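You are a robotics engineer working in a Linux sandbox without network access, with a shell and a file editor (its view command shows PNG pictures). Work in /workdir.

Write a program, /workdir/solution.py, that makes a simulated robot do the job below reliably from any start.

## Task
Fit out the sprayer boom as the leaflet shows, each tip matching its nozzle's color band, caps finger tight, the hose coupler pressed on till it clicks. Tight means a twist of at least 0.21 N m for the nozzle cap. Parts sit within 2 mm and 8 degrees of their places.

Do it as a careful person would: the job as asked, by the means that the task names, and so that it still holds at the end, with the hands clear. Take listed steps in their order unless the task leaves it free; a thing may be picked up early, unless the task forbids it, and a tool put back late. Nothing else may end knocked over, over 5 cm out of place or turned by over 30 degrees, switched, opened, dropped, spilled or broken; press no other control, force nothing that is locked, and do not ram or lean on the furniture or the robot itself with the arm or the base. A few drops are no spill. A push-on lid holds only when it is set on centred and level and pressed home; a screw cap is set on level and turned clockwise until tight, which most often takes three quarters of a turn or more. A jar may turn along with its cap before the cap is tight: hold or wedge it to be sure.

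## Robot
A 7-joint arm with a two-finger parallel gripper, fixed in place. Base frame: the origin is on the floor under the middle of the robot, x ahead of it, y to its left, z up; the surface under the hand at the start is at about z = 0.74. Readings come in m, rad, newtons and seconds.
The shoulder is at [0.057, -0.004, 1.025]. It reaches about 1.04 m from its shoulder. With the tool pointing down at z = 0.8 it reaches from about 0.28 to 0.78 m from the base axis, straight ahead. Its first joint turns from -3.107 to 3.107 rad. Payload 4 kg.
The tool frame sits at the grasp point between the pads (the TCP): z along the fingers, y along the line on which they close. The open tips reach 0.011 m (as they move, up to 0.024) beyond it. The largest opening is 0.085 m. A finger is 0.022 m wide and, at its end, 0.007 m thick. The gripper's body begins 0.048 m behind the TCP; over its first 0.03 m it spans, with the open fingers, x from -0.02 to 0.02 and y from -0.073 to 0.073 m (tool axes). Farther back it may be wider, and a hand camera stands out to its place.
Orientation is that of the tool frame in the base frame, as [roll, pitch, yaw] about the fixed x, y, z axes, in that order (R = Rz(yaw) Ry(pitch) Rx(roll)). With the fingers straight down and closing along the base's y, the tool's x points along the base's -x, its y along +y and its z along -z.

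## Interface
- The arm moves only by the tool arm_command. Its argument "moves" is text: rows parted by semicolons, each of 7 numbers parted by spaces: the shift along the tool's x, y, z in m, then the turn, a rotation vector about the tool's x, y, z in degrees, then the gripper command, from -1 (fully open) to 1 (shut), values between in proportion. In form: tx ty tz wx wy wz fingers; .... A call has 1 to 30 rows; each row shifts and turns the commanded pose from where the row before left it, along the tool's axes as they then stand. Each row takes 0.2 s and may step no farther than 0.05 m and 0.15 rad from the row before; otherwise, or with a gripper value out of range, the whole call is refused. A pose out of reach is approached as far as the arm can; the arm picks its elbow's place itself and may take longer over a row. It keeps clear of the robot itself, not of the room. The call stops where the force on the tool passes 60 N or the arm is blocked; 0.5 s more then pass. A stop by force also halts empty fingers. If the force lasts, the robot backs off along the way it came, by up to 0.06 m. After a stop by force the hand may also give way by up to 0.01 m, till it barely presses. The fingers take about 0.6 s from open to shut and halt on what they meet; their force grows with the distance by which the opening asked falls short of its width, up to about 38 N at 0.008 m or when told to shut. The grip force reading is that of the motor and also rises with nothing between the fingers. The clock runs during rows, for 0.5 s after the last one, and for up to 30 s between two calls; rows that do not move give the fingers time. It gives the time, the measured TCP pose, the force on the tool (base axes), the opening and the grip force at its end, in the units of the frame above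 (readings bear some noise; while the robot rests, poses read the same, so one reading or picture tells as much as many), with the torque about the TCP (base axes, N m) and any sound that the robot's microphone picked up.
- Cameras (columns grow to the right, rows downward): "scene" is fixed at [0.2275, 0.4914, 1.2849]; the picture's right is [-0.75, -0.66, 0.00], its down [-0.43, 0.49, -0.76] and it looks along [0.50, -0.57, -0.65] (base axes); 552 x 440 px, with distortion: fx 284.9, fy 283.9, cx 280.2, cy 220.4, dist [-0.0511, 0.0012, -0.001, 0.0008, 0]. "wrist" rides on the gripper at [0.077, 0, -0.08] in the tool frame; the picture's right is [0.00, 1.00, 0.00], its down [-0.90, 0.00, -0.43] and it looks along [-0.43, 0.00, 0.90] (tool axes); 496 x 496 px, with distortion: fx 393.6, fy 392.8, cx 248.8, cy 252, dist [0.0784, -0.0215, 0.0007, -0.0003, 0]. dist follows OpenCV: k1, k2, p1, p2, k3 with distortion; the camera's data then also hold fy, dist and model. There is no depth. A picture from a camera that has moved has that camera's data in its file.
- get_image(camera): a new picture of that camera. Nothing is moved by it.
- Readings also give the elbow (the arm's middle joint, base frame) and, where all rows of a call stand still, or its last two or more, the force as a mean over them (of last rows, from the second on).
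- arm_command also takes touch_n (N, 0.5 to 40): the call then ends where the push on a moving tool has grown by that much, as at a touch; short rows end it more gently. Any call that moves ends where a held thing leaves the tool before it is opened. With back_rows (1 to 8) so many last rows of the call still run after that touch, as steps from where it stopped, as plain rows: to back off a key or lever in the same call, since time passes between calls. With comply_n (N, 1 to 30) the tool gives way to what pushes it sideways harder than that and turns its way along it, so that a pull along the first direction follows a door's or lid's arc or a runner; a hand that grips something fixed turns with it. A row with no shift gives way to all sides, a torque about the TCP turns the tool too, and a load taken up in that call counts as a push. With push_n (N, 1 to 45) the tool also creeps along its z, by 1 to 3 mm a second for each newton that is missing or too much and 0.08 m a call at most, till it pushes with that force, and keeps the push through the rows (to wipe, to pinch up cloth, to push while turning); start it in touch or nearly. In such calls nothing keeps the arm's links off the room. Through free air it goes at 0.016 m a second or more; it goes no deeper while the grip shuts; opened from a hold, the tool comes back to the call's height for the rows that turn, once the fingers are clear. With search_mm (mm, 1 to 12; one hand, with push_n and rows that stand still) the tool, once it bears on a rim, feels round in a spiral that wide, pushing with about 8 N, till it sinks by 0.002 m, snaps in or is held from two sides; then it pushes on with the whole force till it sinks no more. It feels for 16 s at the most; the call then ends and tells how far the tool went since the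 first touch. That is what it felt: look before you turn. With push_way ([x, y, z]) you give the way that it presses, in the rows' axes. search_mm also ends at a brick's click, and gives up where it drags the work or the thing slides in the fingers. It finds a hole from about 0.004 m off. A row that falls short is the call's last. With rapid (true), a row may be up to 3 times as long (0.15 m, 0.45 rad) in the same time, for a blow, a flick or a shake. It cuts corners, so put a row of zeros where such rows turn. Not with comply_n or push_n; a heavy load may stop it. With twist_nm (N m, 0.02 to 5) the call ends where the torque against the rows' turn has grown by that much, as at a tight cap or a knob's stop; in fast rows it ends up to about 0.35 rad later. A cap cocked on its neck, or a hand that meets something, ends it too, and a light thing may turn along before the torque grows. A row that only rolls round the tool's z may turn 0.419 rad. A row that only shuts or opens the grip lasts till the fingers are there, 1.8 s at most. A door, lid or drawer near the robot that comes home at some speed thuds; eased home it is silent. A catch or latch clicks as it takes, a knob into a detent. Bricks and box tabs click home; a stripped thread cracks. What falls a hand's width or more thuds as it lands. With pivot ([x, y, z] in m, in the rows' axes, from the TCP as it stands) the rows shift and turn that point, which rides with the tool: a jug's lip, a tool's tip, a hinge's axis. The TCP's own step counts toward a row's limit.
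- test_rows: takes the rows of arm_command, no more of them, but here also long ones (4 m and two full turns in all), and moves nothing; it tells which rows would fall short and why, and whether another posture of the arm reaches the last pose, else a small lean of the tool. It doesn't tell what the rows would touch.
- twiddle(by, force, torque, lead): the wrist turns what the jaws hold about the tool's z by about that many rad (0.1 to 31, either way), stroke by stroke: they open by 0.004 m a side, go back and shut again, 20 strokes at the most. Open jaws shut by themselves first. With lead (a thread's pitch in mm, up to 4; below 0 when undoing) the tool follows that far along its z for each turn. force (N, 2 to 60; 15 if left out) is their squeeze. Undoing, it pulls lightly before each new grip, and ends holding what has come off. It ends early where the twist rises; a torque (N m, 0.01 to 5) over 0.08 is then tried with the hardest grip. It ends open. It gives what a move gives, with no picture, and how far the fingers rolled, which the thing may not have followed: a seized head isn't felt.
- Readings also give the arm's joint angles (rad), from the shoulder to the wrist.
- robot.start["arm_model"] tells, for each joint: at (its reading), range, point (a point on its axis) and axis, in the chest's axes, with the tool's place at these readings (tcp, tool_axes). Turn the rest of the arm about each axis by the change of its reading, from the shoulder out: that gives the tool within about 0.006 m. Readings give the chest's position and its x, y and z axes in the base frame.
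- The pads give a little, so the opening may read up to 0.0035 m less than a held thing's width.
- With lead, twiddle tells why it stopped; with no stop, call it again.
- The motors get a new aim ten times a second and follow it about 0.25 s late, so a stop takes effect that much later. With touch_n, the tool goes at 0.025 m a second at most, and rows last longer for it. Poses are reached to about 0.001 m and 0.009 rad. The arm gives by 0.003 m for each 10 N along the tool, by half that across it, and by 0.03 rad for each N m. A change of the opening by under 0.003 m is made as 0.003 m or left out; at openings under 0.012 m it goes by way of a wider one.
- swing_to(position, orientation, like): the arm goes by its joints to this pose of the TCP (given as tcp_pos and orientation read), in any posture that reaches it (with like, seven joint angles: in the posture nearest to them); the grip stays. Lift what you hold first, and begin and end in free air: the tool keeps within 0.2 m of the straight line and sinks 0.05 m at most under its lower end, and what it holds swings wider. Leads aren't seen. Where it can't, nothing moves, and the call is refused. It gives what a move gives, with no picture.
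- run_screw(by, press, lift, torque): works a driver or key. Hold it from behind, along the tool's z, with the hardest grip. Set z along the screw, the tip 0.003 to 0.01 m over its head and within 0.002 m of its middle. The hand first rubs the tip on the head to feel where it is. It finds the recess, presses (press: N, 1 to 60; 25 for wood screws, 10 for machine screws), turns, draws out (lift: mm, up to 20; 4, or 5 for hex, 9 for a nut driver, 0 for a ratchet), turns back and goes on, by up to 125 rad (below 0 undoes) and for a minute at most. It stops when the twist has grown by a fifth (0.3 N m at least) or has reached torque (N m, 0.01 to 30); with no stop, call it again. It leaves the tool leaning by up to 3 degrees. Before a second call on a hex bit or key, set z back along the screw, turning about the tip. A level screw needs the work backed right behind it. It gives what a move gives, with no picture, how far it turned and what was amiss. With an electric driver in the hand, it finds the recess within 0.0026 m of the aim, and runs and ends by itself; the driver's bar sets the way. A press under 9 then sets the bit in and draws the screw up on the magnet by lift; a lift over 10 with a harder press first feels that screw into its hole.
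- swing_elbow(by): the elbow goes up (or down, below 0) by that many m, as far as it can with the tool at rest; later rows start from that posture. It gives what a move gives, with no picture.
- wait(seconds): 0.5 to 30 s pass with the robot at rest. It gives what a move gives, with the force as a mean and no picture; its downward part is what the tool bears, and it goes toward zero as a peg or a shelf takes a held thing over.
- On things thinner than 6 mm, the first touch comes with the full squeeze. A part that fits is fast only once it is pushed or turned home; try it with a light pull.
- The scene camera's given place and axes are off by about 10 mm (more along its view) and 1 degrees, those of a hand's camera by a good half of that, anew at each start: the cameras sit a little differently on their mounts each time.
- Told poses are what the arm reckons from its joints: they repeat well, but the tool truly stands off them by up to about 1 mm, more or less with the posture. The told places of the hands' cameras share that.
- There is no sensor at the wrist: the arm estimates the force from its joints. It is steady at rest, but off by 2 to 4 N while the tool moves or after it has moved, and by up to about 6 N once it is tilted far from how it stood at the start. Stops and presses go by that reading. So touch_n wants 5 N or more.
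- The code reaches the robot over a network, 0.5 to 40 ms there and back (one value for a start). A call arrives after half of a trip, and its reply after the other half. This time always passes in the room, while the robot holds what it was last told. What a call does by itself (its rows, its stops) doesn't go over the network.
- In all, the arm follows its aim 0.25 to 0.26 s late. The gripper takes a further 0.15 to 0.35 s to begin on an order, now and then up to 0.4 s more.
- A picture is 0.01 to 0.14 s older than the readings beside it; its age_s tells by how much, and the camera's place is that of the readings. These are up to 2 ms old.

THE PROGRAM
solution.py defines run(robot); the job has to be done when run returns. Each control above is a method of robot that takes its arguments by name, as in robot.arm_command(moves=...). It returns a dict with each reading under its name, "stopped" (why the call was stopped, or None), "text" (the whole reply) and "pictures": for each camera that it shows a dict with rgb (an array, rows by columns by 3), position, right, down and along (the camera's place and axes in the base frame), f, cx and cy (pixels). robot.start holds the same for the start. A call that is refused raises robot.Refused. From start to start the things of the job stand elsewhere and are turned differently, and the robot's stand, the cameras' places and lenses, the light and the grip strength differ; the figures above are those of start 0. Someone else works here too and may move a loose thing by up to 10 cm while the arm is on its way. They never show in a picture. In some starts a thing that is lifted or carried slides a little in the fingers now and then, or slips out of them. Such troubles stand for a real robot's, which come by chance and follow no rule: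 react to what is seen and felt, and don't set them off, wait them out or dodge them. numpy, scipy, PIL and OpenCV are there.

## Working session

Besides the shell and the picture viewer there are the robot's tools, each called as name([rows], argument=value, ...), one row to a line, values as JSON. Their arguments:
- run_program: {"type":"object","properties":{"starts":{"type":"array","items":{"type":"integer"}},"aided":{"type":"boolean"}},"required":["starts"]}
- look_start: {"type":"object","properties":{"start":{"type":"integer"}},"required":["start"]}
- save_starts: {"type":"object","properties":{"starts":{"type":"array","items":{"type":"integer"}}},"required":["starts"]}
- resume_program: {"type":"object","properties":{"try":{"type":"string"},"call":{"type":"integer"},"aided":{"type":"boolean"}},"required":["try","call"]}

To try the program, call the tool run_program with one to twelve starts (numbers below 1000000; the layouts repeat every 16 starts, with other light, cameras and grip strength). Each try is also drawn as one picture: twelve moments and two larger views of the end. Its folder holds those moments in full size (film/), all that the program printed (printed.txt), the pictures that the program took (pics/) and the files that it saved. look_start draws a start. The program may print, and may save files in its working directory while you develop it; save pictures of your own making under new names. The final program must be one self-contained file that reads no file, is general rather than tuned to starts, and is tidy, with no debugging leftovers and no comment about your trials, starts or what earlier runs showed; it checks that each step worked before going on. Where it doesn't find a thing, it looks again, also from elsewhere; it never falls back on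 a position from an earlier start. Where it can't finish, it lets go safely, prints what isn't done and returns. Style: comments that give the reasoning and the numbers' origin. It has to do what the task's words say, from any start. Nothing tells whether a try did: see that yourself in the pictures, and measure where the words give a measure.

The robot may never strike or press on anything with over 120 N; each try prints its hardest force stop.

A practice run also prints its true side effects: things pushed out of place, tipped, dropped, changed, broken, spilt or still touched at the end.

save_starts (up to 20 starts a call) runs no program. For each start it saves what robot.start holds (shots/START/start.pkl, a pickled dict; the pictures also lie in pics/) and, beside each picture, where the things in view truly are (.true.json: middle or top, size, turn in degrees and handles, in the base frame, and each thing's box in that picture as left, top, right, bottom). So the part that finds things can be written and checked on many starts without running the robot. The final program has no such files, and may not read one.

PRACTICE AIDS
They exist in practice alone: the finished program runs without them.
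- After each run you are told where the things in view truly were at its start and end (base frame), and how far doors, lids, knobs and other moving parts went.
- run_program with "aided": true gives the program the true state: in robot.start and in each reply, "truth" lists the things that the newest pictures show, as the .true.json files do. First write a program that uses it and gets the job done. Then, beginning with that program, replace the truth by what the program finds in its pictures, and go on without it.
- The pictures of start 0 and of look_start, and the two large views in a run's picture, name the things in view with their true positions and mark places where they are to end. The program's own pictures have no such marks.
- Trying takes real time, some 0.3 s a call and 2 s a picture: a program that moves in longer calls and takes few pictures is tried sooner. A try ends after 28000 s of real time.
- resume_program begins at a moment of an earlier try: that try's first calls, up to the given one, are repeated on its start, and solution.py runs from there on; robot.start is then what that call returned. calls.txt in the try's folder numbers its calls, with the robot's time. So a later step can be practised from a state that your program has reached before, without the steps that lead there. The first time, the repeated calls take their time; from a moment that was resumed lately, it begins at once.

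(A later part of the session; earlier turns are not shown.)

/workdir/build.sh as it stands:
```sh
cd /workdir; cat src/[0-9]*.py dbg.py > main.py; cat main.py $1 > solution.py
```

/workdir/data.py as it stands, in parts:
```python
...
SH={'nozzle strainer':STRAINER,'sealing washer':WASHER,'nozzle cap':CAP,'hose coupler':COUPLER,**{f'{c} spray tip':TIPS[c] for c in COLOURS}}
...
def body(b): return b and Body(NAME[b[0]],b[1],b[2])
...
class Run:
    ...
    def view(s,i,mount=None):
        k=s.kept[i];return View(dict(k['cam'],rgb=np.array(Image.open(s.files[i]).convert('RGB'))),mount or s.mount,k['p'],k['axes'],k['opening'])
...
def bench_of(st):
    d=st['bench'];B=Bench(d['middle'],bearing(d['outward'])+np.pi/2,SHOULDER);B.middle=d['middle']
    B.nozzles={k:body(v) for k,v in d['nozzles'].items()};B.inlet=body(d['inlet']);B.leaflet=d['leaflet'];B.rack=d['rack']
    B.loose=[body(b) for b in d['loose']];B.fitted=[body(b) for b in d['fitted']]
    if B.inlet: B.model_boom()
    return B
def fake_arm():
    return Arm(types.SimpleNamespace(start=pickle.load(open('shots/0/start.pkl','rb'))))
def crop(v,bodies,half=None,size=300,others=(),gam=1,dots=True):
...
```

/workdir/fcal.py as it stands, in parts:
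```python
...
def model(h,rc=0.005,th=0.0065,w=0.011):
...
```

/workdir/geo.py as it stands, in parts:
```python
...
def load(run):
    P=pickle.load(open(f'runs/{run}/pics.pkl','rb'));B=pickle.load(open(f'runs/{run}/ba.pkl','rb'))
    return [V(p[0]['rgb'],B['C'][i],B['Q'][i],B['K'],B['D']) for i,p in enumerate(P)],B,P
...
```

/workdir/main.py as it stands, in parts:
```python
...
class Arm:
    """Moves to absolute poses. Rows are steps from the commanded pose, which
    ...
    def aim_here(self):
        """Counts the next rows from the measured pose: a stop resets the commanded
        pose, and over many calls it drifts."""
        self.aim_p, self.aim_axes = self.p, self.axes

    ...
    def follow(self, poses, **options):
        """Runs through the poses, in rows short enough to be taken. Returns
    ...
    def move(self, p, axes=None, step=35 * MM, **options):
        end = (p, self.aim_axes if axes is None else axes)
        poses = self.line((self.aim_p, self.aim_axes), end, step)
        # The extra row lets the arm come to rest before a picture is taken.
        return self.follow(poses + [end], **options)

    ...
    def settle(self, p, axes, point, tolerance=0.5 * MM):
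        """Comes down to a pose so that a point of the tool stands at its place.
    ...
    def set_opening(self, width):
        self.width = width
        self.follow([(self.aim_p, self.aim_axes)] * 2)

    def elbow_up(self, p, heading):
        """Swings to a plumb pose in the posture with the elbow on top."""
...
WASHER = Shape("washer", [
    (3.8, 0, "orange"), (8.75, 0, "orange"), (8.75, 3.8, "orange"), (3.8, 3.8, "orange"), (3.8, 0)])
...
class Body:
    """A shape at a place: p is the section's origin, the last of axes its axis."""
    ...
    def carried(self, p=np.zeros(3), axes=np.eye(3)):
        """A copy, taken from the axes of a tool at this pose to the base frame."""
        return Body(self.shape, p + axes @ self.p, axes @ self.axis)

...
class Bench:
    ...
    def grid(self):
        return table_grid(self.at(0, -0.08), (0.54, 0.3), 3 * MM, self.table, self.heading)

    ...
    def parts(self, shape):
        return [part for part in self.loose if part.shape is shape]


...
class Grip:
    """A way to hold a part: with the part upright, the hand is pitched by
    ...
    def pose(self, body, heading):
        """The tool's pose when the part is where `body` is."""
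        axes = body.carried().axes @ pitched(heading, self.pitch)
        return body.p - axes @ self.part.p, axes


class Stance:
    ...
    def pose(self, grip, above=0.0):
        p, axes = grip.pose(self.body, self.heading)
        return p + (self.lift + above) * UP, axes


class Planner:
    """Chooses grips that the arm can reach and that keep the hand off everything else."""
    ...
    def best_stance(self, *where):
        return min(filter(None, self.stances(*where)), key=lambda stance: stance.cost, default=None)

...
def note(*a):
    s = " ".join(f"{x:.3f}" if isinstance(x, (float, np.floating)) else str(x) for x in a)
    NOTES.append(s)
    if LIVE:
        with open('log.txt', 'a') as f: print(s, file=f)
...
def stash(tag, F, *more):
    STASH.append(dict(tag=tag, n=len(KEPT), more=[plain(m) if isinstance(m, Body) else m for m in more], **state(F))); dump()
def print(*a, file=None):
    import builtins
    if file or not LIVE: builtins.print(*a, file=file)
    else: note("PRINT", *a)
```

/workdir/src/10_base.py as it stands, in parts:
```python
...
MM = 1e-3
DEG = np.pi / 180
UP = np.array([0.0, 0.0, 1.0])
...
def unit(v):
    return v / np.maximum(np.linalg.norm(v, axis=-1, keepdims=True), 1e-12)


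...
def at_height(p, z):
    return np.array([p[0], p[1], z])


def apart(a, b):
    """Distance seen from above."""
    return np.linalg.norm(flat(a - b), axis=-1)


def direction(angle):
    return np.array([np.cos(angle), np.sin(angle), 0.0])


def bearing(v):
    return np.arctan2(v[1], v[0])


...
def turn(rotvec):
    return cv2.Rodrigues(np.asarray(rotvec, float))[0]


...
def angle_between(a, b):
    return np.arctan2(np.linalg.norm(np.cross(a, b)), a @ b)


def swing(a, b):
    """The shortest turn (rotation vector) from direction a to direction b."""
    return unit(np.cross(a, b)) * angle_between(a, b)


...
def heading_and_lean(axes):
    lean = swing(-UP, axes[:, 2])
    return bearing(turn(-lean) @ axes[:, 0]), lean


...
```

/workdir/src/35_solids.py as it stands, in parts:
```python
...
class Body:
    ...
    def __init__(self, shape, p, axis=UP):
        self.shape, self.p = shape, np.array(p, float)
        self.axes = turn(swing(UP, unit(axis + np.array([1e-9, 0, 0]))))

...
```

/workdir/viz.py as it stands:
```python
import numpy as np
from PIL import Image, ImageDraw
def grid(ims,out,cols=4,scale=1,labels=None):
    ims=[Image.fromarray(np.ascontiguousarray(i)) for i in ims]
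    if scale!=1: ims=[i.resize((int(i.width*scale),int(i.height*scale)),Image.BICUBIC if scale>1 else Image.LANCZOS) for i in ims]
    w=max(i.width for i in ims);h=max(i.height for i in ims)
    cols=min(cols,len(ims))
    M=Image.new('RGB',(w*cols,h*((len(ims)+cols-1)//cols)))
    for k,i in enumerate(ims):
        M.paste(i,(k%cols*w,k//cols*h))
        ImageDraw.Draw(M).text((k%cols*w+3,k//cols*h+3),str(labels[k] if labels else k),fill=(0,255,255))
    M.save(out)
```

run_program(starts=[1,3,4,5,6,7,8,9], aided=true)

```text
start 1: the program ran to its end; ended at 1278 s after 589 calls; force stops 0; side effects: none; picture: runs/020_start1/film.png
truly, at the start (base frame, m): sealing washer middle [0.402, -0.554, 0.769], turned 178.0 degrees; red spray tip middle [0.267, -0.527, 0.748], turned 99.0 degrees; nozzle strainer middle [0.224, -0.672, 0.764], turned -135.0 degrees; sealing washer middle [0.362, -0.552, 0.769], turned 178.0 degrees; yellow spray tip middle [0.206, -0.547, 0.748], turned 26.0 degrees; nozzle strainer middle [0.495, -0.494, 0.756], turned 14.0 degrees; sealing washer middle [0.322, -0.55, 0.769], turned 178.0 degrees; blue spray tip middle [0.007, -0.63, 0.748], turned -103.0 degrees; nozzle cap middle [0.4, -0.48, 0.748], turned 161.0 degrees; nozzle cap middle [0.01, -0.566, 0.748], turned -151.0 degrees; nozzle cap middle [0.148, -0.5, 0.748], turned -55.0 degrees; hose coupler middle [0.239, -0.611, 0.755], turned 27.0 degrees
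truly, at the end (base frame, m): nozzle cap middle [0.44, -0.69, 0.824], turned 158.0 degrees; nozzle cap middle [0.06, -0.69, 0.824], turned 135.0 degrees; nozzle cap middle [0.25, -0.69, 0.824], turned -132.0 degrees; hose coupler middle [0.155, -0.69, 0.823], turned -50.0 degrees; nozzle rack middle [0.422, -0.554, 0.756], turned 178.0 degrees

start 3: the program ran to its end; ended at 1175 s after 553 calls; force stops 0; side effects: none; picture: runs/020_start3/film.png
truly, at the start (base frame, m): nozzle strainer middle [0.719, 0.443, 0.756], turned 19.0 degrees; sealing washer middle [0.646, 0.338, 0.769], turned -96.0 degrees; red spray tip middle [0.634, 0.133, 0.748], turned -163.0 degrees; nozzle strainer middle [0.626, 0.199, 0.756], turned 107.0 degrees; yellow spray tip middle [0.517, 0.254, 0.748], turned 151.0 degrees; nozzle strainer middle [0.543, 0.419, 0.756], turned 114.0 degrees; blue spray tip middle [0.537, 0.012, 0.748], turned -98.0 degrees; nozzle cap middle [0.581, 0.066, 0.748], turned 178.0 degrees; nozzle cap middle [0.554, -0.097, 0.748], turned -163.0 degrees; nozzle cap middle [0.579, 0.13, 0.748], turned -128.0 degrees; hose coupler middle [0.65, -0.163, 0.755], turned 173.0 degrees
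truly, at the end (base frame, m): red spray tip middle [0.74, 0.34, 0.834], turned -154.0 degrees; nozzle cap middle [0.74, 0.15, 0.824], turned 109.0 degrees; nozzle cap middle [0.74, 0.34, 0.824], turned 170.0 degrees; nozzle cap middle [0.74, -0.04, 0.824], turned 125.0 degrees; hose coupler middle [0.74, 0.055, 0.823], turned -111.0 degrees

start 4: the program ran to its end; ended at 1101 s after 536 calls; force stops 0; side effects: none; picture: runs/020_start4/film.png
truly, at the start (base frame, m): nozzle strainer middle [0.554, 0.267, 0.756], turned -104.0 degrees; red spray tip middle [0.558, -0.131, 0.748], turned 177.0 degrees; nozzle strainer middle [0.536, 0.229, 0.756], turned 52.0 degrees; yellow spray tip middle [0.552, 0.0, 0.748], turned -42.0 degrees; nozzle strainer middle [0.71, 0.013, 0.764], turned 9.0 degrees; blue spray tip middle [0.501, -0.28, 0.748], turned 148.0 degrees; nozzle cap middle [0.567, -0.255, 0.748], turned 9.0 degrees; nozzle cap middle [0.601, -0.055, 0.748], turned 6.0 degrees; nozzle cap middle [0.661, -0.047, 0.748], turned 116.0 degrees; hose coupler middle [0.581, -0.195, 0.755], turned 155.0 degrees; bump knob middle [0.56, -0.52, 0.751], turned -90.0 degrees
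truly, at the end (base frame, m): nozzle cap middle [0.74, 0.05, 0.824], turned 43.0 degrees; nozzle cap middle [0.74, -0.14, 0.824], turned -41.0 degrees; nozzle cap middle [0.74, 0.24, 0.824], turned 105.0 degrees; hose coupler middle [0.74, -0.045, 0.823], turned 138.0 degrees

start 5: the program ran to its end; ended at 1048 s after 506 calls; force stops 0; side effects: none; picture: runs/020_start5/film.png
truly, at the start (base frame, m): nozzle strainer middle [0.627, 0.032, 0.756], turned -167.0 degrees; sealing washer middle [0.566, 0.215, 0.769], turned -92.0 degrees; red spray tip middle [0.524, -0.247, 0.748], turned -144.0 degrees; nozzle strainer middle [0.481, 0.289, 0.756], turned 90.0 degrees; sealing washer middle [0.565, 0.175, 0.769], turned -92.0 degrees; yellow spray tip middle [0.625, 0.096, 0.748], turned 45.0 degrees; nozzle strainer middle [0.444, 0.196, 0.756], turned 19.0 degrees; sealing washer middle [0.563, 0.135, 0.769], turned -92.0 degrees; blue spray tip middle [0.455, 0.124, 0.748], turned -82.0 degrees; nozzle cap middle [0.47, -0.093, 0.748], turned -145.0 degrees; nozzle cap middle [0.636, 0.182, 0.748], turned 141.0 degrees; nozzle cap middle [0.602, -0.201, 0.748], turned 79.0 degrees; hose coupler middle [0.552, 0.007, 0.755], turned -136.0 degrees; nozzle rack middle [0.567, 0.235, 0.756], turned -92.0 degrees
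truly, at the end (base frame, m): sealing washer middle [0.591, 0.264, 0.76], turned -105.0 degrees; nozzle cap middle [0.69, -0.14, 0.824], turned 153.0 degrees; nozzle cap middle [0.69, 0.05, 0.824], turned 86.0 degrees; nozzle cap middle [0.69, 0.24, 0.824], turned 123.0 degrees; hose coupler middle [0.69, -0.045, 0.823], turned 110.0 degrees

start 6: the program ran to its end; ended at 932 s after 440 calls; force stops 0; side effects: none; picture: runs/020_start6/film.png
truly, at the start (base frame, m): nozzle strainer middle [0.555, 0.542, 0.756], turned -102.0 degrees; sealing washer middle [0.522, 0.341, 0.769], turned -82.0 degrees; nozzle strainer middle [0.404, 0.277, 0.756], turned 123.0 degrees; sealing washer middle [0.527, 0.301, 0.769], turned -82.0 degrees; nozzle strainer middle [0.448, 0.257, 0.756], turned 102.0 degrees; blue spray tip middle [0.447, 0.079, 0.748], turned 65.0 degrees; nozzle cap middle [0.594, -0.116, 0.748], turned -117.0 degrees; nozzle cap middle [0.416, -0.007, 0.748], turned 25.0 degrees; nozzle cap middle [0.463, 0.175, 0.748], turned -114.0 degrees; hose coupler middle [0.491, -0.086, 0.755], turned 43.0 degrees; bump knob middle [0.46, -0.37, 0.751], turned -90.0 degrees
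truly, at the end (base frame, m): red spray tip middle [0.64, 0.39, 0.834], turned -120.0 degrees; blue spray tip middle [0.64, 0.01, 0.834], turned 41.0 degrees; nozzle cap middle [0.64, 0.01, 0.824], turned 157.0 degrees; nozzle cap middle [0.64, 0.39, 0.824], turned 67.0 degrees; nozzle cap middle [0.64, 0.2, 0.824], turned -151.0 degrees; hose coupler middle [0.64, 0.105, 0.821], turned 131.0 degrees; leaflet middle [0.845, 0.126, 0.873], turned -105.0 degrees; nozzle rack middle [0.52, 0.36, 0.756], turned -82.0 degrees

start 7: the program ran to its end; ended at 952 s after 487 calls; force stops 0; side effects: none; picture: runs/020_start7/film.png
truly, at the start (base frame, m): nozzle strainer middle [0.6, 0.328, 0.756], turned -162.0 degrees; sealing washer middle [0.511, 0.223, 0.769], turned -72.0 degrees; red spray tip middle [0.544, -0.158, 0.748], turned -126.0 degrees; nozzle strainer middle [0.716, 0.445, 0.756], turned -129.0 degrees; sealing washer middle [0.523, 0.185, 0.769], turned -72.0 degrees; yellow spray tip middle [0.51, -0.03, 0.748], turned 10.0 degrees; nozzle strainer middle [0.599, 0.431, 0.756], turned 176.0 degrees; sealing washer middle [0.536, 0.147, 0.769], turned -72.0 degrees; blue spray tip middle [0.506, 0.011, 0.748], turned -99.0 degrees; nozzle cap middle [0.607, 0.093, 0.748], turned 122.0 degrees; nozzle cap middle [0.551, 0.016, 0.748], turned -10.0 degrees; nozzle cap middle [0.594, -0.073, 0.748], turned 75.0 degrees; hose coupler middle [0.49, -0.084, 0.755], turned 98.0 degrees; nozzle rack middle [0.505, 0.242, 0.756], turned -72.0 degrees
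truly, at the end (base frame, m): blue spray tip middle [0.69, -0.039, 0.834], turned -66.0 degrees; nozzle cap middle [0.69, 0.149, 0.835], turned 141.0 degrees; nozzle cap middle [0.69, 0.34, 0.824], turned -55.0 degrees; nozzle cap middle [0.69, -0.04, 0.824], turned 52.0 degrees; hose coupler middle [0.69, 0.055, 0.821], turned 126.0 degrees; leaflet middle [0.875, 0.23, 0.873], turned -94.0 degrees; nozzle rack middle [0.505, 0.242, 0.756], turned -72.0 degrees

start 8: the program ran to its end; ended at 979 s after 443 calls; force stops 0; side effects: none; picture: runs/020_start8/film.png
truly, at the start (base frame, m): nozzle strainer middle [0.598, 0.331, 0.756], turned 125.0 degrees; sealing washer middle [0.52, 0.4, 0.769], turned -90.0 degrees; red spray tip middle [0.435, -0.009, 0.748], turned -44.0 degrees; nozzle strainer middle [0.434, 0.406, 0.756], turned -22.0 degrees; sealing washer middle [0.52, 0.36, 0.769], turned -90.0 degrees; yellow spray tip middle [0.461, 0.207, 0.748], turned 108.0 degrees; nozzle strainer middle [0.61, 0.252, 0.764], turned -30.0 degrees; sealing washer middle [0.52, 0.32, 0.769], turned -90.0 degrees; blue spray tip middle [0.578, 0.451, 0.748], turned 173.0 degrees; nozzle cap middle [0.547, -0.002, 0.748], turned -1.0 degrees; nozzle cap middle [0.457, 0.278, 0.748], turned -133.0 degrees; nozzle cap middle [0.502, -0.08, 0.748], turned -128.0 degrees; hose coupler middle [0.544, 0.104, 0.755], turned -131.0 degrees; bump knob middle [0.46, -0.32, 0.751], turned -90.0 degrees
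truly, at the end (base frame, m): red spray tip middle [0.64, 0.44, 0.834], turned -30.0 degrees; blue spray tip middle [0.64, 0.061, 0.834], turned 2.0 degrees; nozzle cap middle [0.64, 0.44, 0.824], turned -77.0 degrees; nozzle cap middle [0.64, 0.25, 0.824], turned 152.0 degrees; nozzle cap middle [0.64, 0.06, 0.824], turned -177.0 degrees; hose coupler middle [0.64, 0.155, 0.821], turned 110.0 degrees; leaflet middle [0.863, 0.255, 0.873], turned -83.0 degrees; nozzle rack middle [0.52, 0.42, 0.756], turned -90.0 degrees

start 9: the program ran to its end; ended at 955 s after 446 calls; force stops 0; side effects: none; picture: runs/020_start9/film.png
truly, at the start (base frame, m): nozzle strainer middle [0.523, 0.491, 0.756], turned 142.0 degrees; sealing washer middle [0.464, 0.361, 0.769], turned -89.0 degrees; nozzle strainer middle [0.488, 0.138, 0.756], turned -76.0 degrees; sealing washer middle [0.465, 0.321, 0.769], turned -89.0 degrees; yellow spray tip middle [0.525, 0.353, 0.748], turned 170.0 degrees; nozzle strainer middle [0.388, 0.452, 0.756], turned 52.0 degrees; sealing washer middle [0.465, 0.281, 0.769], turned -89.0 degrees; blue spray tip middle [0.659, 0.233, 0.748], turned -44.0 degrees; nozzle cap middle [0.448, 0.089, 0.748], turned -67.0 degrees; nozzle cap middle [0.458, 0.002, 0.748], turned -31.0 degrees; nozzle cap middle [0.379, 0.003, 0.748], turned 90.0 degrees; hose coupler middle [0.356, 0.317, 0.755], turned -95.0 degrees; nozzle rack middle [0.464, 0.381, 0.756], turned -89.0 degrees
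truly, at the end (base frame, m): blue spray tip middle [0.59, 0.01, 0.834], turned -87.0 degrees; nozzle cap middle [0.59, 0.2, 0.824], turned -138.0 degrees; nozzle cap middle [0.59, 0.39, 0.824], turned -44.0 degrees; nozzle cap middle [0.59, 0.01, 0.824], turned 18.0 degrees; hose coupler middle [0.59, 0.105, 0.821], turned 139.0 degrees; leaflet middle [0.827, 0.112, 0.873], turned -97.0 degrees; nozzle rack middle [0.464, 0.381, 0.756], turned -89.0 degrees
```

```bash
cd /workdir; cat > short.sh <<'E'
sed -E 's/([0-9]\.[0-9][0-9][0-9]?)[0-9]*/\1/g; s/ +/ /g' | cut -c1-${1:-200}
E
for s in 1 3 4 5 6 7 8 9; do echo "== $s"; grep -v "^find\|STOP.*torque\|PRINT\|settle" runs/020_start$s/log.txt | grep -B1 --no-group-separator "TROUBLE\|STOP" | grep -v "relocate.*inlet\|relocate.*nozzle" | grep -v "STOP.*touch" | sh short.sh 230; done
```

```text
== 1
 STOP stopped in row 4: the force on the tool changed by as much as was asked; the commanded pose now lies on the row's line, as far along as the tool got stopped in row 4: the force on the tool changed by as much as was asked; th
 relocate 55 strainer 0.966 [-0.069 0.011 0. ]
 STOP stopped in row 12: the force on the tool changed by as much as was asked; the commanded pose now lies on the row's line, as far along as the tool got stopped in row 12: the force on the tool changed by as much as was asked; 
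TROUBLE the strainer cannot be reached
 relocate 59 strainer 0.982 [-0.136 0.236 0. ]
 STOP stopped in row 12: the force on the tool changed by as much as was asked; the commanded pose now lies on the row's line, as far along as the tool got stopped in row 12: the force on the tool changed by as much as was asked; 
TROUBLE the strainer cannot be reached
 relocate 110 coupler 0.000 [-4.8 -3.6 0. ]
TROUBLE the coupler is not where it was seen
 press [ 0.953 -1.054 1.535] [-8.5 20.3 30.2] None
TROUBLE the coupler does not click
TROUBLE no coupler is to be seen
TROUBLE no coupler is to be seen
== 3
 relocate 96 cap 0.000 [-6. 4.8 0. ]
TROUBLE the cap is not where it was seen
 opening 30.700 39.300 [ 0.238 -0.219 0.152 ]
 STOP stopped in row 5: the force on the tool changed by as much as was asked; the commanded pose now lies on the row's line, as far along as the tool got stopped in row 5: the force on the tool changed by as much as was asked; th
 press [0.815 0.261 1.350] [-22.9 -7.7 33.1] None
TROUBLE the coupler does not click
TROUBLE no coupler is to be seen
TROUBLE no coupler is to be seen
TROUBLE no coupler is to be seen
== 4
 press [ 1.919 -1.087 -0.639] [-19. 8.5 29.5] None
TROUBLE the coupler does not click
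TROUBLE no coupler is to be seen
TROUBLE no coupler is to be seen
TROUBLE no coupler is to be seen
== 5
 press [ 1.075 -1.207 1.227] [-12.1 8.5 32.9] None
TROUBLE the coupler does not click
TROUBLE no coupler is to be seen
TROUBLE no coupler is to be seen
TROUBLE no coupler is to be seen
TROUBLE no coupler is to be seen
== 6
 STOP stopped in row 4: the force on the tool changed by as much as was asked; the commanded pose now lies on the row's line, as far along as the tool got stopped in row 4: the force on the tool changed by as much as was asked; th
== 7
 STOP stopped in row 12: the force on the tool changed by as much as was asked; the commanded pose now lies on the row's line, as far along as the tool got stopped in row 12: the force on the tool changed by as much as was asked; 
 STOP stopped in row 4: the force on the tool changed by as much as was asked; the commanded pose now lies on the row's line, as far along as the tool got stopped in row 4: the force on the tool changed by as much as was asked; th
 STOP stopped in row 4: the force on the tool changed by as much as was asked; the commanded pose now lies on the row's line, as far along as the tool got stopped in row 4: the force on the tool changed by as much as was asked; th
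 cap set [-0.03 -0.034 7.371 ] [-1.2 -2. 1. ]
TROUBLE the cap does not go over the thread
TROUBLE no cap is to be seen
TROUBLE no cap is to be seen
TROUBLE no cap is to be seen
TROUBLE no cap is to be seen
== 8
 turns 3.101 0 [2.4 5.5 2. ] 32.300 [0.981, 1.171, 0.66, 0.649, -0.29, 1.299, -1.204]
 STOP stopped in row 29: the held thing left the tool; the commanded pose is now the measured one stopped in row 29: the held thing left the tool; the commanded pose is now the measured one [0.624 0.446 0.854] [ 0.5 -3.5 1.8] [0.9
 STOP stopped in row 4: the force on the tool changed by as much as was asked; the commanded pose now lies on the row's line, as far along as the tool got stopped in row 4: the force on the tool changed by as much as was asked; th
 STOP stopped in row 4: the force on the tool changed by as much as was asked; the commanded pose now lies on the row's line, as far along as the tool got stopped in row 4: the force on the tool changed by as much as was asked; th
== 9
```

```bash
cd /workdir && for s in 1 3 4 5 6 7 8 9; do echo "== $s"; grep "^coupler ->\|coupler set" runs/020_start$s/log.txt | tail -2| sh short.sh; grep "press" runs/020_start$s/log.txt | tail -1 | sh short.sh; done
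```

```text
== 1
coupler -> inlet cost 3.954 pitch 45 off 0.000 [ 0.128 -0.502 0.755] 0.293 0.661 lift 0.000
 coupler set [ 0.299 -0.462 1.917] [-0.9 -0.3 4.6] None
 press [ 0.953 -1.054 1.535] [-8.5 20.3 30.2] None
== 3
coupler -> inlet cost 3.902 pitch 45 off 0.000 [ 0.571 -0.008 0.754] 0.305 0.597 lift 0.000
 coupler set [0.423 0.176 1.655] [-3. -0.6 6.4] None
 press [0.815 0.261 1.350] [-22.9 -7.7 33.1] None
== 4
coupler -> inlet cost 3.874 pitch 45 off 0.000 [0.572 0.011 0.755] 0.315 0.559 lift 0.000
 coupler set [0.746 0.031 1.569] [-1.4 2. 4.4] None
 press [ 1.919 -1.087 -0.639] [-19. 8.5 29.5] None
== 5
coupler -> inlet cost 6.147 pitch -55 off 0.000 [0.569 0.024 0.754] 0.819 1.662 lift 0.000
 coupler set [ 0.266 -0.603 1.567] [-0.1 -0.2 6.3] None
 press [ 1.075 -1.207 1.227] [-12.1 8.5 32.9] None
== 6
coupler -> inlet cost 7.492 pitch 50 off 0.000 [ 0.473 -0.103 0.755] 1.543 2.615 lift 0.000
 coupler set [0.192 0.041 2.194] [-4.5 0.4 9.7] None
 press [-0.368 0.423 1.041] [-15. 3. 27.5] snap
== 7
coupler -> inlet cost 4.216 pitch 45 off 0.000 [ 0.493 -0.109 0.754] 0.894 0.322 lift 0.000
 coupler set [ 1.020 -0.242 2.632] [-3.1 -3.7 7.3] None
 press [ 1.301 -0.965 1.486] [-17.5 -0.1 30.8] snap
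== 8
coupler -> inlet cost 7.072 pitch -55 off 0.000 [0.560 0.122 0.755] 1.424 1.982 lift 0.000
 coupler set [0.079 0.162 1.587] [ 0.4 -2.7 11.8] None
 press [0.089 0.070 0.611] [-5.9 1.5 27.5] snap
== 9
coupler -> inlet cost 4.656 pitch 45 off 0.000 [0.449 0.185 0.754] 1.101 0.555 lift 0.000
 coupler set [-0.209 0.571 1.563] [-8. 5.8 9. ] None
 press [-0.696 0.871 0.395] [-18.1 9.4 27.4] snap
```

```bash
cd /workdir && cat > t6.py <<'E'
from data import *
# truth of held / seated parts against belief
for name in sys.argv[1:]:
    r=Run(name);o=[]
    for st in r.stash:
        if st['tag'] not in ('gripped','lifted','over','down','seated'): continue
        k=r.kept[st['n']-1]
        b=body(st['more'][1]) if st['tag']=='seated' else body(st['held']).carried(k['p'],k['axes'])
        T=[t for t in k['truth'] if SH.get(t['name']) is b.shape]
        t=min(T,key=lambda t:np.linalg.norm(t['centre']-b.middle),default=None)
        e=t and (t['centre']-b.middle)*1e3
        if t is None or np.linalg.norm(e)>1.6 or abs(t['tilt']-angle_between(UP,b.axis)/DEG)>3: o.append(f"{st['n']-1} {st['tag']} {b.shape.name} "+(f"{e.round(1)} t{t['tilt']}" if t else 'unseen'))
    print(name,'; '.join(o))
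E
python t6.py 018_start{0,2} 020_start{1,3,4,5,6,7,8,9} | sed -E 's/ +/ /g'
```

```text
018_start0 49 over strainer [ 1.3 -1.1 0.6] t5; 50 down strainer [ 1.1 -0.7 0.4] t6
018_start2 65 seated washer [-51. 8.6 -81.4] t180; 79 seated blue tip [ 0.1 0.6 -3.4] t0
020_start1 32 over washer [ 0.8 -1.4 0.2] t1; 34 seated washer [ 30. 50.8 -81.8] t0; 41 seated red tip [ 0. -0.2 -3.8] t0; 65 gripped strainer [-1.2 -0.3 -0.1] t5; 66 lifted strainer [-1.8 -0. 0.4] t5; 67 over strainer [-1.7 -0.4 0.8] t5
020_start3 23 gripped strainer [ 1.2 -0.5 1.2] t1; 26 down strainer [ 0.7 -0.4 1.4] t1; 33 down washer [ 0.5 -0.2 2. ] t2; 37 gripped red tip [1.1 0.6 1.2] t0; 38 lifted red tip [ 0.3 -0.3 1.6] t0; 40 down red tip [0.5 0.6 1.5] t0; 41 seated red tip [0.4 0.8 1.4] t0; 46 over cap [-0.3 0.1 2.1] t0; 47 seated cap [ 0.4 -0.2 1.6] t0; 51 lifted strainer [0.2 0.3 1.6] t1; 52 over strainer [ 0.6 -0.3 1.7] t1; 64 gripped washer [0.5 0.2 1.8] t2; 65 lifted washer [0.6 0.8 1.8] t2; 66 over washer [ 0.6 -0.8 2.3] t2; 67 down washer [ 0.5 -0.3 2.6] t2; 68 seated washer [ 0.4 -0.4 1.5] t0; 72 lifted washer [0.1 0.5 1.8] t1; 73 over washer [0.9 0.4 1.5] t1; 78 gripped blue tip [1.3 0.1 1.2] t0; 79 lifted blue tip [0.5 0.4 1.5] t0; 80 over blue tip [1.3 0. 2.1] t0; 81 down blue tip [1.3 0. 1.7] t0; 86 lifted yellow tip [ 1. -0.4 1.9] t0; 87 over yellow tip [ 1.1 -0.3 1.6] t0; 88 down yellow tip [ 1.3 -0.2 1.4] t0; 89 seated yellow tip [ 1.2 -0.2 1.3] t0; 93 lifted cap [0.8 0.2 1.5] t0; 95 seated cap [ 0.3 -0.1 1.7] t0; 108 gripped coupler [ 0.2 -0.4 1.7] t90; 114 over coupler [-1. -1.4 1.7] t1
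020_start4 
020_start5 31 lifted washer [ 0.5 -0.3 1.5] t2; 34 seated washer [-98.8 23.7 -63.1] t0; 40 down red tip [1. 0.5 1.3] t1; 41 seated red tip [ 0.2 -0.4 -3.1] t0; 72 lifted washer [ 0.1 -0.4 1.6] t2; 85 gripped yellow tip [1.5 0.1 0.7] t0; 86 lifted yellow tip [1.3 0.4 1.5] t0; 100 over cap [ 1.7 -0.2 0.3] t0; 101 seated cap [ 0.4 -0.4 1.5] t0; 104 gripped coupler [-0.1 -1.1 1.5] t90
020_start6 
020_start7 23 gripped strainer [1. 0.7 1.3] t1; 24 lifted strainer [1.2 0.9 1.6] t1; 25 over strainer [0.6 1. 1.9] t1; 31 lifted washer [1.2 0.7 1.5] t1; 32 over washer [1. 0.9 1.3] t2; 33 down washer [1.3 1. 1.2] t1; 38 lifted red tip [ 0.9 -0.6 1.4] t0; 39 over red tip [0.6 0.5 1.4] t0; 40 down red tip [0.3 1. 1.4] t0; 41 seated red tip [0.3 1. 1.5] t0; 46 over cap [-0.9 0.1 9.5] t1; 47 seated cap [0.4 0.3 1.7] t0; 58 lifted strainer [0.9 0.4 1.4] t1; 61 seated strainer [0.4 1. 1.4] t0; 64 gripped washer [1.2 0.7 1.2] t2; 65 lifted washer [1.1 0.9 1.4] t2; 66 over washer [0.9 0.1 1.8] t1; 67 down washer [ 0.5 -0.2 1.7] t2; 68 seated washer [0.5 1. 1.3] t0; 71 gripped washer [0.9 0.4 1.3] t1; 72 lifted washer [0.7 0.4 1.5] t1; 74 down washer [0.5 0. 1.7] t1; 75 seated washer [2.4 4.1 8.5] t79; 79 lifted blue tip [ 1.1 -0.6 1.2] t0; 80 over blue tip [1.3 0. 1.7] t0; 81 down blue tip [1.3 0. 1.4] t0; 82 seated blue tip [1.5 0.2 1.3] t0; 86 lifted yellow tip [1.1 0.6 1.8] t0; 87 over yellow tip [1.5 0.4 2.2] t0; 88 down yellow tip [ 0.8 -0.2 2.1] t2; 89 seated yellow tip [-2.6 -6.1 2.5] t48; 92 gripped cap [ 0.9 -0.3 1.3] t0; 94 over cap [0.7 0.2 1.8] t0; 95 seated cap [0.8 0. 1.5] t0; 100 over cap [-0.5 0.5 1.6] t0; 133 gripped coupler [0.5 0.7 1.6] t90
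020_start8 
020_start9 46 over cap [-0.2 0.1 5.1] t1; 67 down washer [ 0.5 -0.2 1.9] t3; 73 over washer [0.6 0.3 1.7] t3
```

```bash
cd /workdir && cat > t4.py <<'E'
from data import *
ims=[];lab=[]
for a in sys.argv[3:]:
    run,s,*idx=a.split(':');r=Run(f'{run}_start{s}')
    for i in map(int,idx):
        v=r.view(i);st=[x for x in r.stash if x['n']==i+1][0]
        b=body(st['more'][1]) if st['tag']=='seated' else body(st['held']).carried(v.p,v.axes) if st['held'] else body(st['more'][0])
        ims.append(crop(v,[b],(22 if b.shape.radius<.01 else 32)*MM,int(sys.argv[2]),gam=.6));lab.append(f"{s}:{i} {st['tag']}")
grid(ims,'v/a.png',int(sys.argv[1]),labels=lab)
E
python t4.py 6 230 018:2:63:64:65 020:1:32:33:34 020:5:32:33:34 020:7:73:74:75:44:45:46 020:9:44:45:46
for r in 018_start{0,2} 020_start{1,3,4,5,6,7,8,9}; do grep -v "settle" runs/$r/log.txt | grep -A4 "^washer" | awk -v r=$r 'BEGIN{printf r}/^washer/{printf " | p%s o%s ",$8,$10*1000}/opening/{printf "%.1f %.0fN ",$2,$3}/drop/{$1="";$2="";printf "%s",$0}END{print ""}' | sed -E 's/([0-9]\.[0-9])[0-9]*/\1/g; s/ +/ /g'; done
```

```text
018_start0 | p5 o0 17.2 15N [-0.5 0.6 7.5] | p-5 o0 17.6 15N [-0.1 -0.0 6.9] | p-5 o0 17.2 14N [ 0.0 -0.2 7.1]
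018_start2 | p-5 o0 17.5 18N [-0.1 0.1 7.0] | p-5 o0 17.5 17N [-0.6 -0.3 7.4] | p-5 o0 17.3 18N [-0.1 0.2 6.7]
020_start1 | p-20 o5 17.6 15N [0.0 0.2 9.9 ] | p-5 o0 17.2 14N [-0.0 -0.0 7.4] | p-10 o0 17.6 15N [ 0.1 -0.0 7.4]
020_start3 | p-15 o5 17.6 23N [-0.0 0.0 9.4] | p-5 o0 17.3 19N [-0.0 -0.1 6.9] | p-5 o0 17.3 19N [-0.0 -0.0 7.1]
020_start4 | p-10 o0 17.6 18N [0.3 0.0 7.5] | p-5 o0 17.3 14N [0.0 0.1 7.1 ] | p-5 o0 17.3 14N [-0.0 -0.0 7.4]
020_start5 | p-5 o0 17.0 20N [0.2 0.2 7.3] | p-5 o0 17.0 20N [0.0 0.1 7.2] | p-5 o0 17.0 20N [0.1 0.0 7.2]
020_start6 | p-5 o5 17.5 18N [-0.0 0.3 7.1] | p-5 o0 17.1 19N [-0.3 0.0 7.0] | p-5 o0 16.8 19N [0.3 0.1 6.9]
020_start7 | p-10 o0 17.6 18N [0.0 0.2 8.2] | p5 o0 17.2 18N [0.0 0.2 7.5] | p-5 o0 17.2 18N [-0.1 0.1 7.7]
020_start8 | p-10 o5 17.6 18N [ 0.0 -0.0 7.7] | p5 o0 17.2 14N [ 0.2 -0.1 7.2] | p-5 o0 17.2 14N [ 0.0 -0.0 7.2]
020_start9 | p-5 o0 17.3 18N [0.2 0.1 7.3] | p-5 o0 17.5 19N [-0.1 -0.0 6.8] | p-5 o0 17.3 20N [-0.1 -0.2 7.7 ]
```

View /workdir/v/a.png

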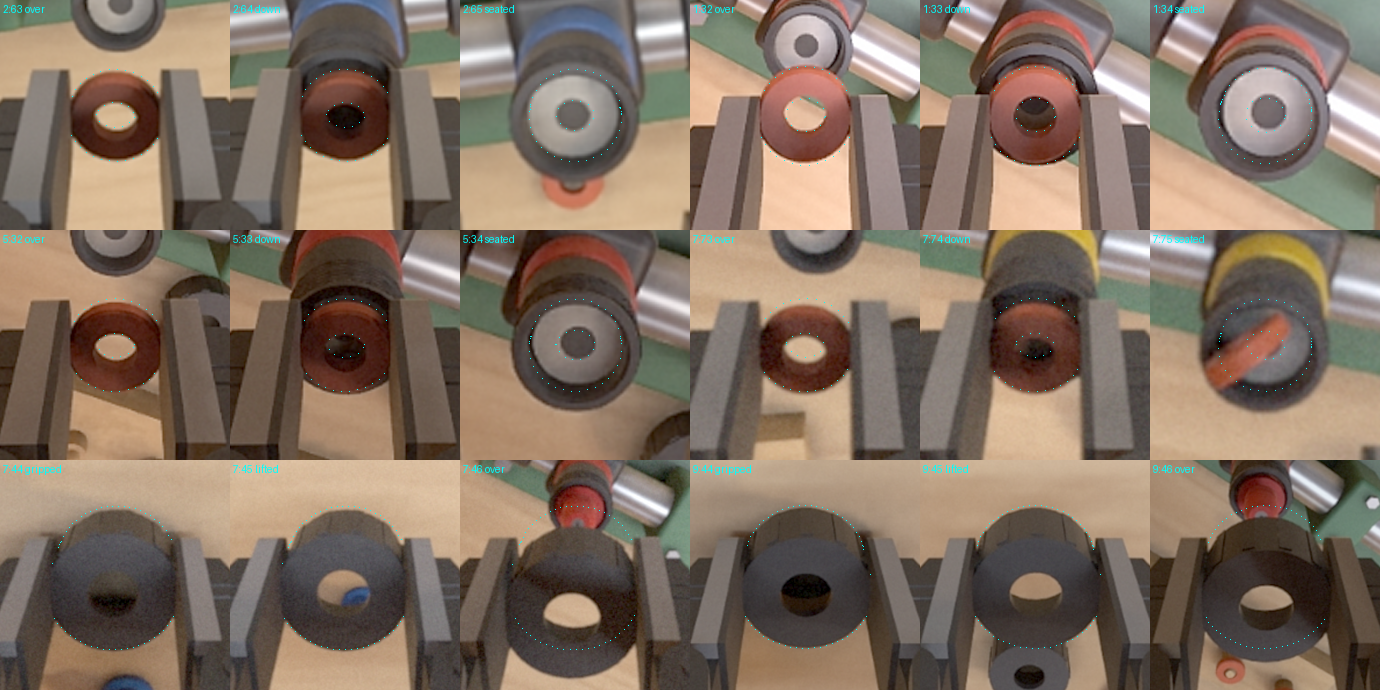

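```bash
cd /workdir && python - <<'E'
from data import *
r=Run('020_start5');print(r.files[33],r.kept[33]['t'],r.kept[34]['t'])
arm=fake_arm();B=bench_of(r.stash[0]);P=Planner(arm,B,r.mount);part=B.parts(WASHER)[0];seat=B.nozzles['blue'];goal=Body(WASHER,seat.p-6*MM*UP)
for pitch in (0.,1e-9,5*DEG):
    g=Grip(WASHER,pitch,0);a=P.best_stance(g,part);b=P.best_stance(g,goal,seat);print(g.pitch,g.part.axis,a and a.cost,b and b.cost,angle_between(UP,part.axis))
E
awk -v t=$(python -c "
from data import *
print(Run('020_start5').kept[33]['t'])") 'NR>=78 && NR<=92' runs/020_start5/calls.txt | cut -c1-150
```

```text
runs/020_start5/pics/101_wrist.png 154.4 157.1
-1.0000002052050509e-09 [ 0.  0. -1.] 0.05235987756657399 1.6307843964114e-12 2.00000006123234e-09
-3.1415926535891434 [ 0. -0.  1.] None None 2.00000006123234e-09
0.0872664616035218 [-0.09 -0.   -1.  ] 0.05217740367477611 0.09574543109187648 2.00000006123234e-09
78 146.4 s get_image
79 149.8 s arm_command
80 151.3 s arm_command
81 152.9 s arm_command
82 154.4 s arm_command
83 154.4 s get_image
84 155.6 s arm_command
85 157.1 s arm_command
86 157.2 s get_image
87 163.1 s arm_command
88 163.1 s get_image
89 166.3 s arm_command
90 167.8 s arm_command
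91 167.9 s get_image
92 169.4 s arm_command
```

```bash
cd /workdir && python - <<'E'
s=open('src/35_solids.py').read()
s=s.replace("turn(swing(UP, unit(axis + np.array([1e-9, 0, 0]))))","turn(angle_between(UP, axis) * direction(bearing(axis) + np.pi / 2))")
open('src/35_solids.py','w').write(s)
E
grep -n "self.axes = " src/35_solids.py
cat > exp_w.py <<'E'

def run(robot):
    robot.start.setdefault("arm_model",pickle.loads(MODEL))
    arm=Arm(robot);arm.width=.0135
    def see(tag):
        T=[t for t in robot.get_image(camera='wrist')['truth'] if t['name']=='sealing washer']
        t=min(T,key=lambda t:np.linalg.norm(t['centre']-arm.p),default=None);note(tag,arm.opening,arm.p,t and (t['centre'],t['tilt']))
    see('held')
    for w in STEPS:
        arm.set_opening(w*MM);see(w)
    arm.move(arm.p+.05*UP,step=.015);see('up')
E
python - <<'E'
import pickle
m=pickle.load(open('/workdir/shots/0/start.pkl','rb'))['arm_model']
open('/workdir/model.py','w').write("\nMODEL=%r\n"%pickle.dumps(m))
E
echo "STEPS=[29.5]" > par.py; sh build.sh "model.py par.py exp_w.py"
```

```text
52:        self.axes = turn(angle_between(UP, axis) * direction(bearing(axis) + np.pi / 2))
```

resume_program(try="020_start5", call=82, aided=true)

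```text
start 5: the program ran to its end; ended at 157 s after 5 calls; force stops 0; side effects: none; picture: runs/021_start5/film.png
truly, at the start (base frame, m): nozzle strainer middle [0.627, 0.032, 0.756], turned -167.0 degrees; sealing washer middle [0.566, 0.215, 0.769], turned -92.0 degrees; red spray tip middle [0.524, -0.247, 0.748], turned -144.0 degrees; nozzle strainer middle [0.481, 0.289, 0.756], turned 90.0 degrees; sealing washer middle [0.565, 0.175, 0.769], turned -92.0 degrees; yellow spray tip middle [0.625, 0.096, 0.748], turned 45.0 degrees; nozzle strainer middle [0.444, 0.196, 0.756], turned 19.0 degrees; sealing washer middle [0.563, 0.135, 0.769], turned -92.0 degrees; blue spray tip middle [0.455, 0.124, 0.748], turned -82.0 degrees; nozzle cap middle [0.47, -0.093, 0.748], turned -145.0 degrees; nozzle cap middle [0.636, 0.182, 0.748], turned 141.0 degrees; nozzle cap middle [0.602, -0.201, 0.748], turned 79.0 degrees; hose coupler middle [0.552, 0.007, 0.755], turned -136.0 degrees; nozzle rack middle [0.567, 0.235, 0.756], turned -92.0 degrees
truly, at the end (base frame, m): nozzle strainer middle [0.69, 0.24, 0.806], turned -118.0 degrees; sealing washer middle [0.591, 0.264, 0.76], turned -105.0 degrees; red spray tip middle [0.524, -0.247, 0.748], turned -144.0 degrees; nozzle strainer middle [0.481, 0.289, 0.756], turned 90.0 degrees; sealing washer middle [0.565, 0.175, 0.769], turned -92.0 degrees; yellow spray tip middle [0.625, 0.096, 0.748], turned 45.0 degrees; nozzle strainer middle [0.444, 0.196, 0.756], turned 19.0 degrees; sealing washer middle [0.563, 0.135, 0.769], turned -92.0 degrees; blue spray tip middle [0.455, 0.124, 0.748], turned -82.0 degrees; nozzle cap middle [0.47, -0.093, 0.748], turned -145.0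 degrees; nozzle cap middle [0.636, 0.182, 0.748], turned 141.0 degrees; nozzle cap middle [0.602, -0.201, 0.748], turned 79.0 degrees; hose coupler middle [0.552, 0.007, 0.755], turned -136.0 degrees; nozzle rack middle [0.567, 0.235, 0.756], turned -92.0 degrees; leaflet middle [0.926, 0.062, 0.873], turned -79.0 degrees
```

```bash
cd /workdir && d=$(ls -td runs/* | head -1); echo $d; cat $d/log.txt
```

```text
runs/021_start5
held 0.017 [0.6884 0.2401 0.8527] ([0.691, 0.241, 0.831], 2)
29.500 0.029 [0.6884 0.2401 0.8526] ([0.591, 0.264, 0.76], 0)
up 0.029 [0.6881 0.2397 0.9018] ([0.591, 0.264, 0.76], 0)
```

```bash
cd /workdir && echo "STEPS=[16.6,19.7,22.8,29.5]" > par.py; sh build.sh "model.py par.py exp_w.py"
```

```text
(no output)
```

resume_program(try="020_start5", call=82, aided=true)

```text
start 5: the program ran to its end; ended at 162 s after 11 calls; force stops 0; side effects: none; picture: runs/022_start5/film.png
truly, at the start (base frame, m): nozzle strainer middle [0.627, 0.032, 0.756], turned -167.0 degrees; sealing washer middle [0.566, 0.215, 0.769], turned -92.0 degrees; red spray tip middle [0.524, -0.247, 0.748], turned -144.0 degrees; nozzle strainer middle [0.481, 0.289, 0.756], turned 90.0 degrees; sealing washer middle [0.565, 0.175, 0.769], turned -92.0 degrees; yellow spray tip middle [0.625, 0.096, 0.748], turned 45.0 degrees; nozzle strainer middle [0.444, 0.196, 0.756], turned 19.0 degrees; sealing washer middle [0.563, 0.135, 0.769], turned -92.0 degrees; blue spray tip middle [0.455, 0.124, 0.748], turned -82.0 degrees; nozzle cap middle [0.47, -0.093, 0.748], turned -145.0 degrees; nozzle cap middle [0.636, 0.182, 0.748], turned 141.0 degrees; nozzle cap middle [0.602, -0.201, 0.748], turned 79.0 degrees; hose coupler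 middle [0.552, 0.007, 0.755], turned -136.0 degrees; nozzle rack middle [0.567, 0.235, 0.756], turned -92.0 degrees
truly, at the end (base frame, m): nozzle strainer middle [0.69, 0.24, 0.806], turned -118.0 degrees; sealing washer middle [0.682, 0.238, 0.83], turned -84.0 degrees; red spray tip middle [0.524, -0.247, 0.748], turned -144.0 degrees; nozzle strainer middle [0.481, 0.289, 0.756], turned 90.0 degrees; sealing washer middle [0.565, 0.175, 0.769], turned -92.0 degrees; yellow spray tip middle [0.625, 0.096, 0.748], turned 45.0 degrees; nozzle strainer middle [0.444, 0.196, 0.756], turned 19.0 degrees; sealing washer middle [0.563, 0.135, 0.769], turned -92.0 degrees; blue spray tip middle [0.455, 0.124, 0.748], turned -82.0 degrees; nozzle cap middle [0.47, -0.093, 0.748], turned -145.0 degrees; nozzle cap middle [0.636, 0.182, 0.748], turned 141.0 degrees; nozzle cap middle [0.602, -0.201, 0.748], turned 79.0 degrees; hose coupler middle [0.552, 0.007, 0.755], turned -136.0 degrees; nozzle rack middle [0.567, 0.235, 0.756], turned -92.0 degrees; leaflet middle [0.926, 0.062, 0.873], turned -79.0 degrees
```

```bash
cd /workdir && d=$(ls -td runs/* | head -1); echo $d; cat $d/log.txt; ls runs/021_start5/film
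```

```text
runs/022_start5
held 0.017 [0.6884 0.2401 0.8527] ([0.691, 0.241, 0.831], 2)
16.600 0.017 [0.6883 0.2402 0.8527] ([0.682, 0.238, 0.831], 15)
19.700 0.019 [0.6883 0.2402 0.8526] ([0.682, 0.238, 0.83], 0)
22.800 0.023 [0.6882 0.2402 0.8527] ([0.682, 0.238, 0.83], 0)
29.500 0.029 [0.6883 0.2402 0.8527] ([0.682, 0.238, 0.83], 0)
up 0.029 [0.6882 0.2398 0.9021] ([0.682, 0.238, 0.83], 0)
00_0s.png
01_18s.png
02_23s.png
03_39s.png
04_57s.png
05_67s.png
06_76s.png
07_104s.png
08_117s.png
09_134s.png
10_142s.png
11_157s.png
```

```bash
cd /workdir && cat > t7.py <<'E'
from data import *
for name in sys.argv[1:]:
    r=Run(name);o=[]
    for st in r.stash:
        if st['tag']!='down' or st['held'][0]!='washer': continue
        n=st['n']-1;k=r.kept[n];b=body(st['held']).carried(k['p'],k['axes']);Y=[]
        for i in (n-4,n-3,n-1,n,n+1):
            k=r.kept[i];t=min((t for t in k['truth'] if t['name']=='sealing washer'),key=lambda t:apart(np.array(t['centre']),k['p']))
            Y.append(int(round(t['yaw']-heading_and_lean(k['axes'])[0]/DEG))%360)
        o.append(f"{Y} {r.kept[n]['opening']*1e3:.1f} {'BAD' if np.linalg.norm(t['centre']-b.middle)>.012 or t['tilt']>10 else ''}")
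    print(name,' | '.join(o))
E
python t7.py 018_start{0,2} 020_start{1,3,4,5,6,7,8,9}
cat > exp_w2.py <<'E'

def run(robot):
    arm=Arm(robot);arm.move(at_height(arm.p,1.1));arm.elbow_up(np.array([.45,.2,1.0]),0)
    rng=np.random.default_rng(SEED);S=np.array([.47,.16,.74]) if START9 else np.array([.39,.21,.74]);R=[]
    def see(p):
        T=[t for t in robot.get_image(camera='wrist')['truth'] if t['name']=='sealing washer']
        return min(T,key=lambda t:np.linalg.norm(t['centre']-p),default=None)
    t=see(S)
    for n in range(N):
        pitch=rng.choice(PITCH);sq=rng.choice(SQ);rel=rng.choice(REL);h=rng.uniform(0,40)*DEG
        g=Grip(WASHER,pitch*DEG,np.sign(pitch)*4*MM);c=np.array(t['centre']);peg=c[2]>.76
        b=Body(WASHER,at_height(c,.767 if peg else .7405+abs(pitch)*.12*MM));arm.width=.03
        p,ax=g.pose(b,h);arm.move(p+.04*UP,ax);arm.aim_here();arm.settle(p,ax,g.point,.6*MM)
        arm.set_opening(g.width-sq*MM);op,ff=arm.opening,arm.reading['finger_force']
        b.p=at_height(S,.743+abs(pitch)*.12*MM);q,ax=g.pose(b,h)
        arm.follow([(p+.045*UP,ax)]*2+[(q+.05*UP,ax)]*2+[(q+.01*UP,ax),(q,ax),(q,ax)])
        t0=see(S)
        arm.set_opening(g.width+rel*MM);arm.move(q+.08*UP);t=see(S)
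        if t is None or apart(np.array(t['centre']),S)>.06 or 20<t['tilt']<160:
            arm.move(np.array([.45,.2,1.0]));t=see(S)
        d=(np.array(t['centre'])-t0['centre'])@ax/MM
        note(pitch,sq,rel,op/MM,ff,int(t0['yaw']-h/DEG)%360,t0['tilt'],d.round(),int(t['yaw']-t0['yaw']))
E
echo "SEED=1;N=110;START9=0;PITCH=[-8,-4,0,0,4];SQ=[1.5,4,9];REL=[3,12]" > par.py; sh build.sh "par.py exp_w2.py"
```

```text
018_start0 [219, 221, 221, 221, 221] 17.2  | [215, 216, 215, 216, 217] 17.6  | [197, 197, 197, 197, 195] 17.2 
018_start2 [215, 215, 215, 215, 217] 17.5  | [218, 218, 218, 218, 334] 17.5 BAD | [228, 227, 227, 227, 225] 17.3 
020_start1 [238, 238, 227, 227, 12] 17.2 BAD | [221, 221, 221, 221, 224] 17.2  | [214, 214, 214, 214, 215] 17.6 
020_start3 [235, 235, 235, 236, 233] 17.6  | [219, 220, 220, 220, 223] 17.3  | [227, 227, 227, 227, 225] 17.3 
020_start4 [217, 218, 218, 218, 221] 17.6  | [221, 222, 222, 222, 226] 17.3  | [224, 225, 225, 225, 226] 17.3 
020_start5 [220, 220, 220, 220, 234] 17.0 BAD | [219, 219, 219, 219, 222] 17.0  | [228, 227, 227, 227, 225] 17.0 
020_start6 [234, 234, 233, 233, 231] 17.5  | [221, 221, 222, 221, 224] 17.1  | [225, 225, 225, 225, 225] 16.8 
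020_start7 [217, 217, 217, 217, 220] 17.6  | [221, 221, 222, 222, 225] 17.2  | [316, 316, 316, 315, 288] 16.7 BAD
020_start8 [235, 235, 235, 235, 233] 17.6  | [224, 224, 225, 224, 225] 17.2  | [222, 222, 223, 223, 225] 17.2 
020_start9 [219, 219, 219, 219, 224] 17.3  | [217, 217, 217, 218, 219] 17.5  | [226, 226, 226, 226, 225] 17.3 
```

run_program(starts=[0], aided=true)

```text
start 0: the program crashed; ended at 794 s after 605 calls; force stops 4, the hardest at 60 N; side effects: none; picture: runs/023_start0/film.png
truly, at the start (base frame, m): nozzle strainer middle [0.416, 0.317, 0.756], turned -97.0 degrees; sealing washer middle [0.514, 0.279, 0.769], turned -94.0 degrees; red spray tip middle [0.446, 0.166, 0.748], turned 163.0 degrees; nozzle strainer middle [0.505, 0.018, 0.756], turned -42.0 degrees; sealing washer middle [0.511, 0.24, 0.769], turned -94.0 degrees; yellow spray tip middle [0.466, 0.094, 0.748], turned -65.0 degrees; nozzle strainer middle [0.5, 0.455, 0.756], turned -38.0 degrees; sealing washer middle [0.509, 0.2, 0.769], turned -94.0 degrees; blue spray tip middle [0.518, 0.076, 0.748], turned 118.0 degrees; nozzle cap middle [0.423, -0.03, 0.748], turned -149.0 degrees; nozzle cap middle [0.336, 0.036, 0.748], turned 30.0 degrees; nozzle cap middle [0.364, -0.036, 0.748], turned -162.0 degrees; hose coupler middle [0.402, 0.051, 0.755], turned -171.0 degrees; leaflet middle [0.768, 0.02, 0.873], turned -82.0 degrees; nozzle rack middle [0.515, 0.299, 0.756], turned -94.0 degrees
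truly, at the end (base frame, m): 
Traceback (most recent call last):
  File "solution.py", line 1500, in run
    d=(np.array(t['centre'])-t0['centre'])@ax/MM
                ~^^^^^^^^^^
TypeError: 'NoneType' object is not subscriptable
```

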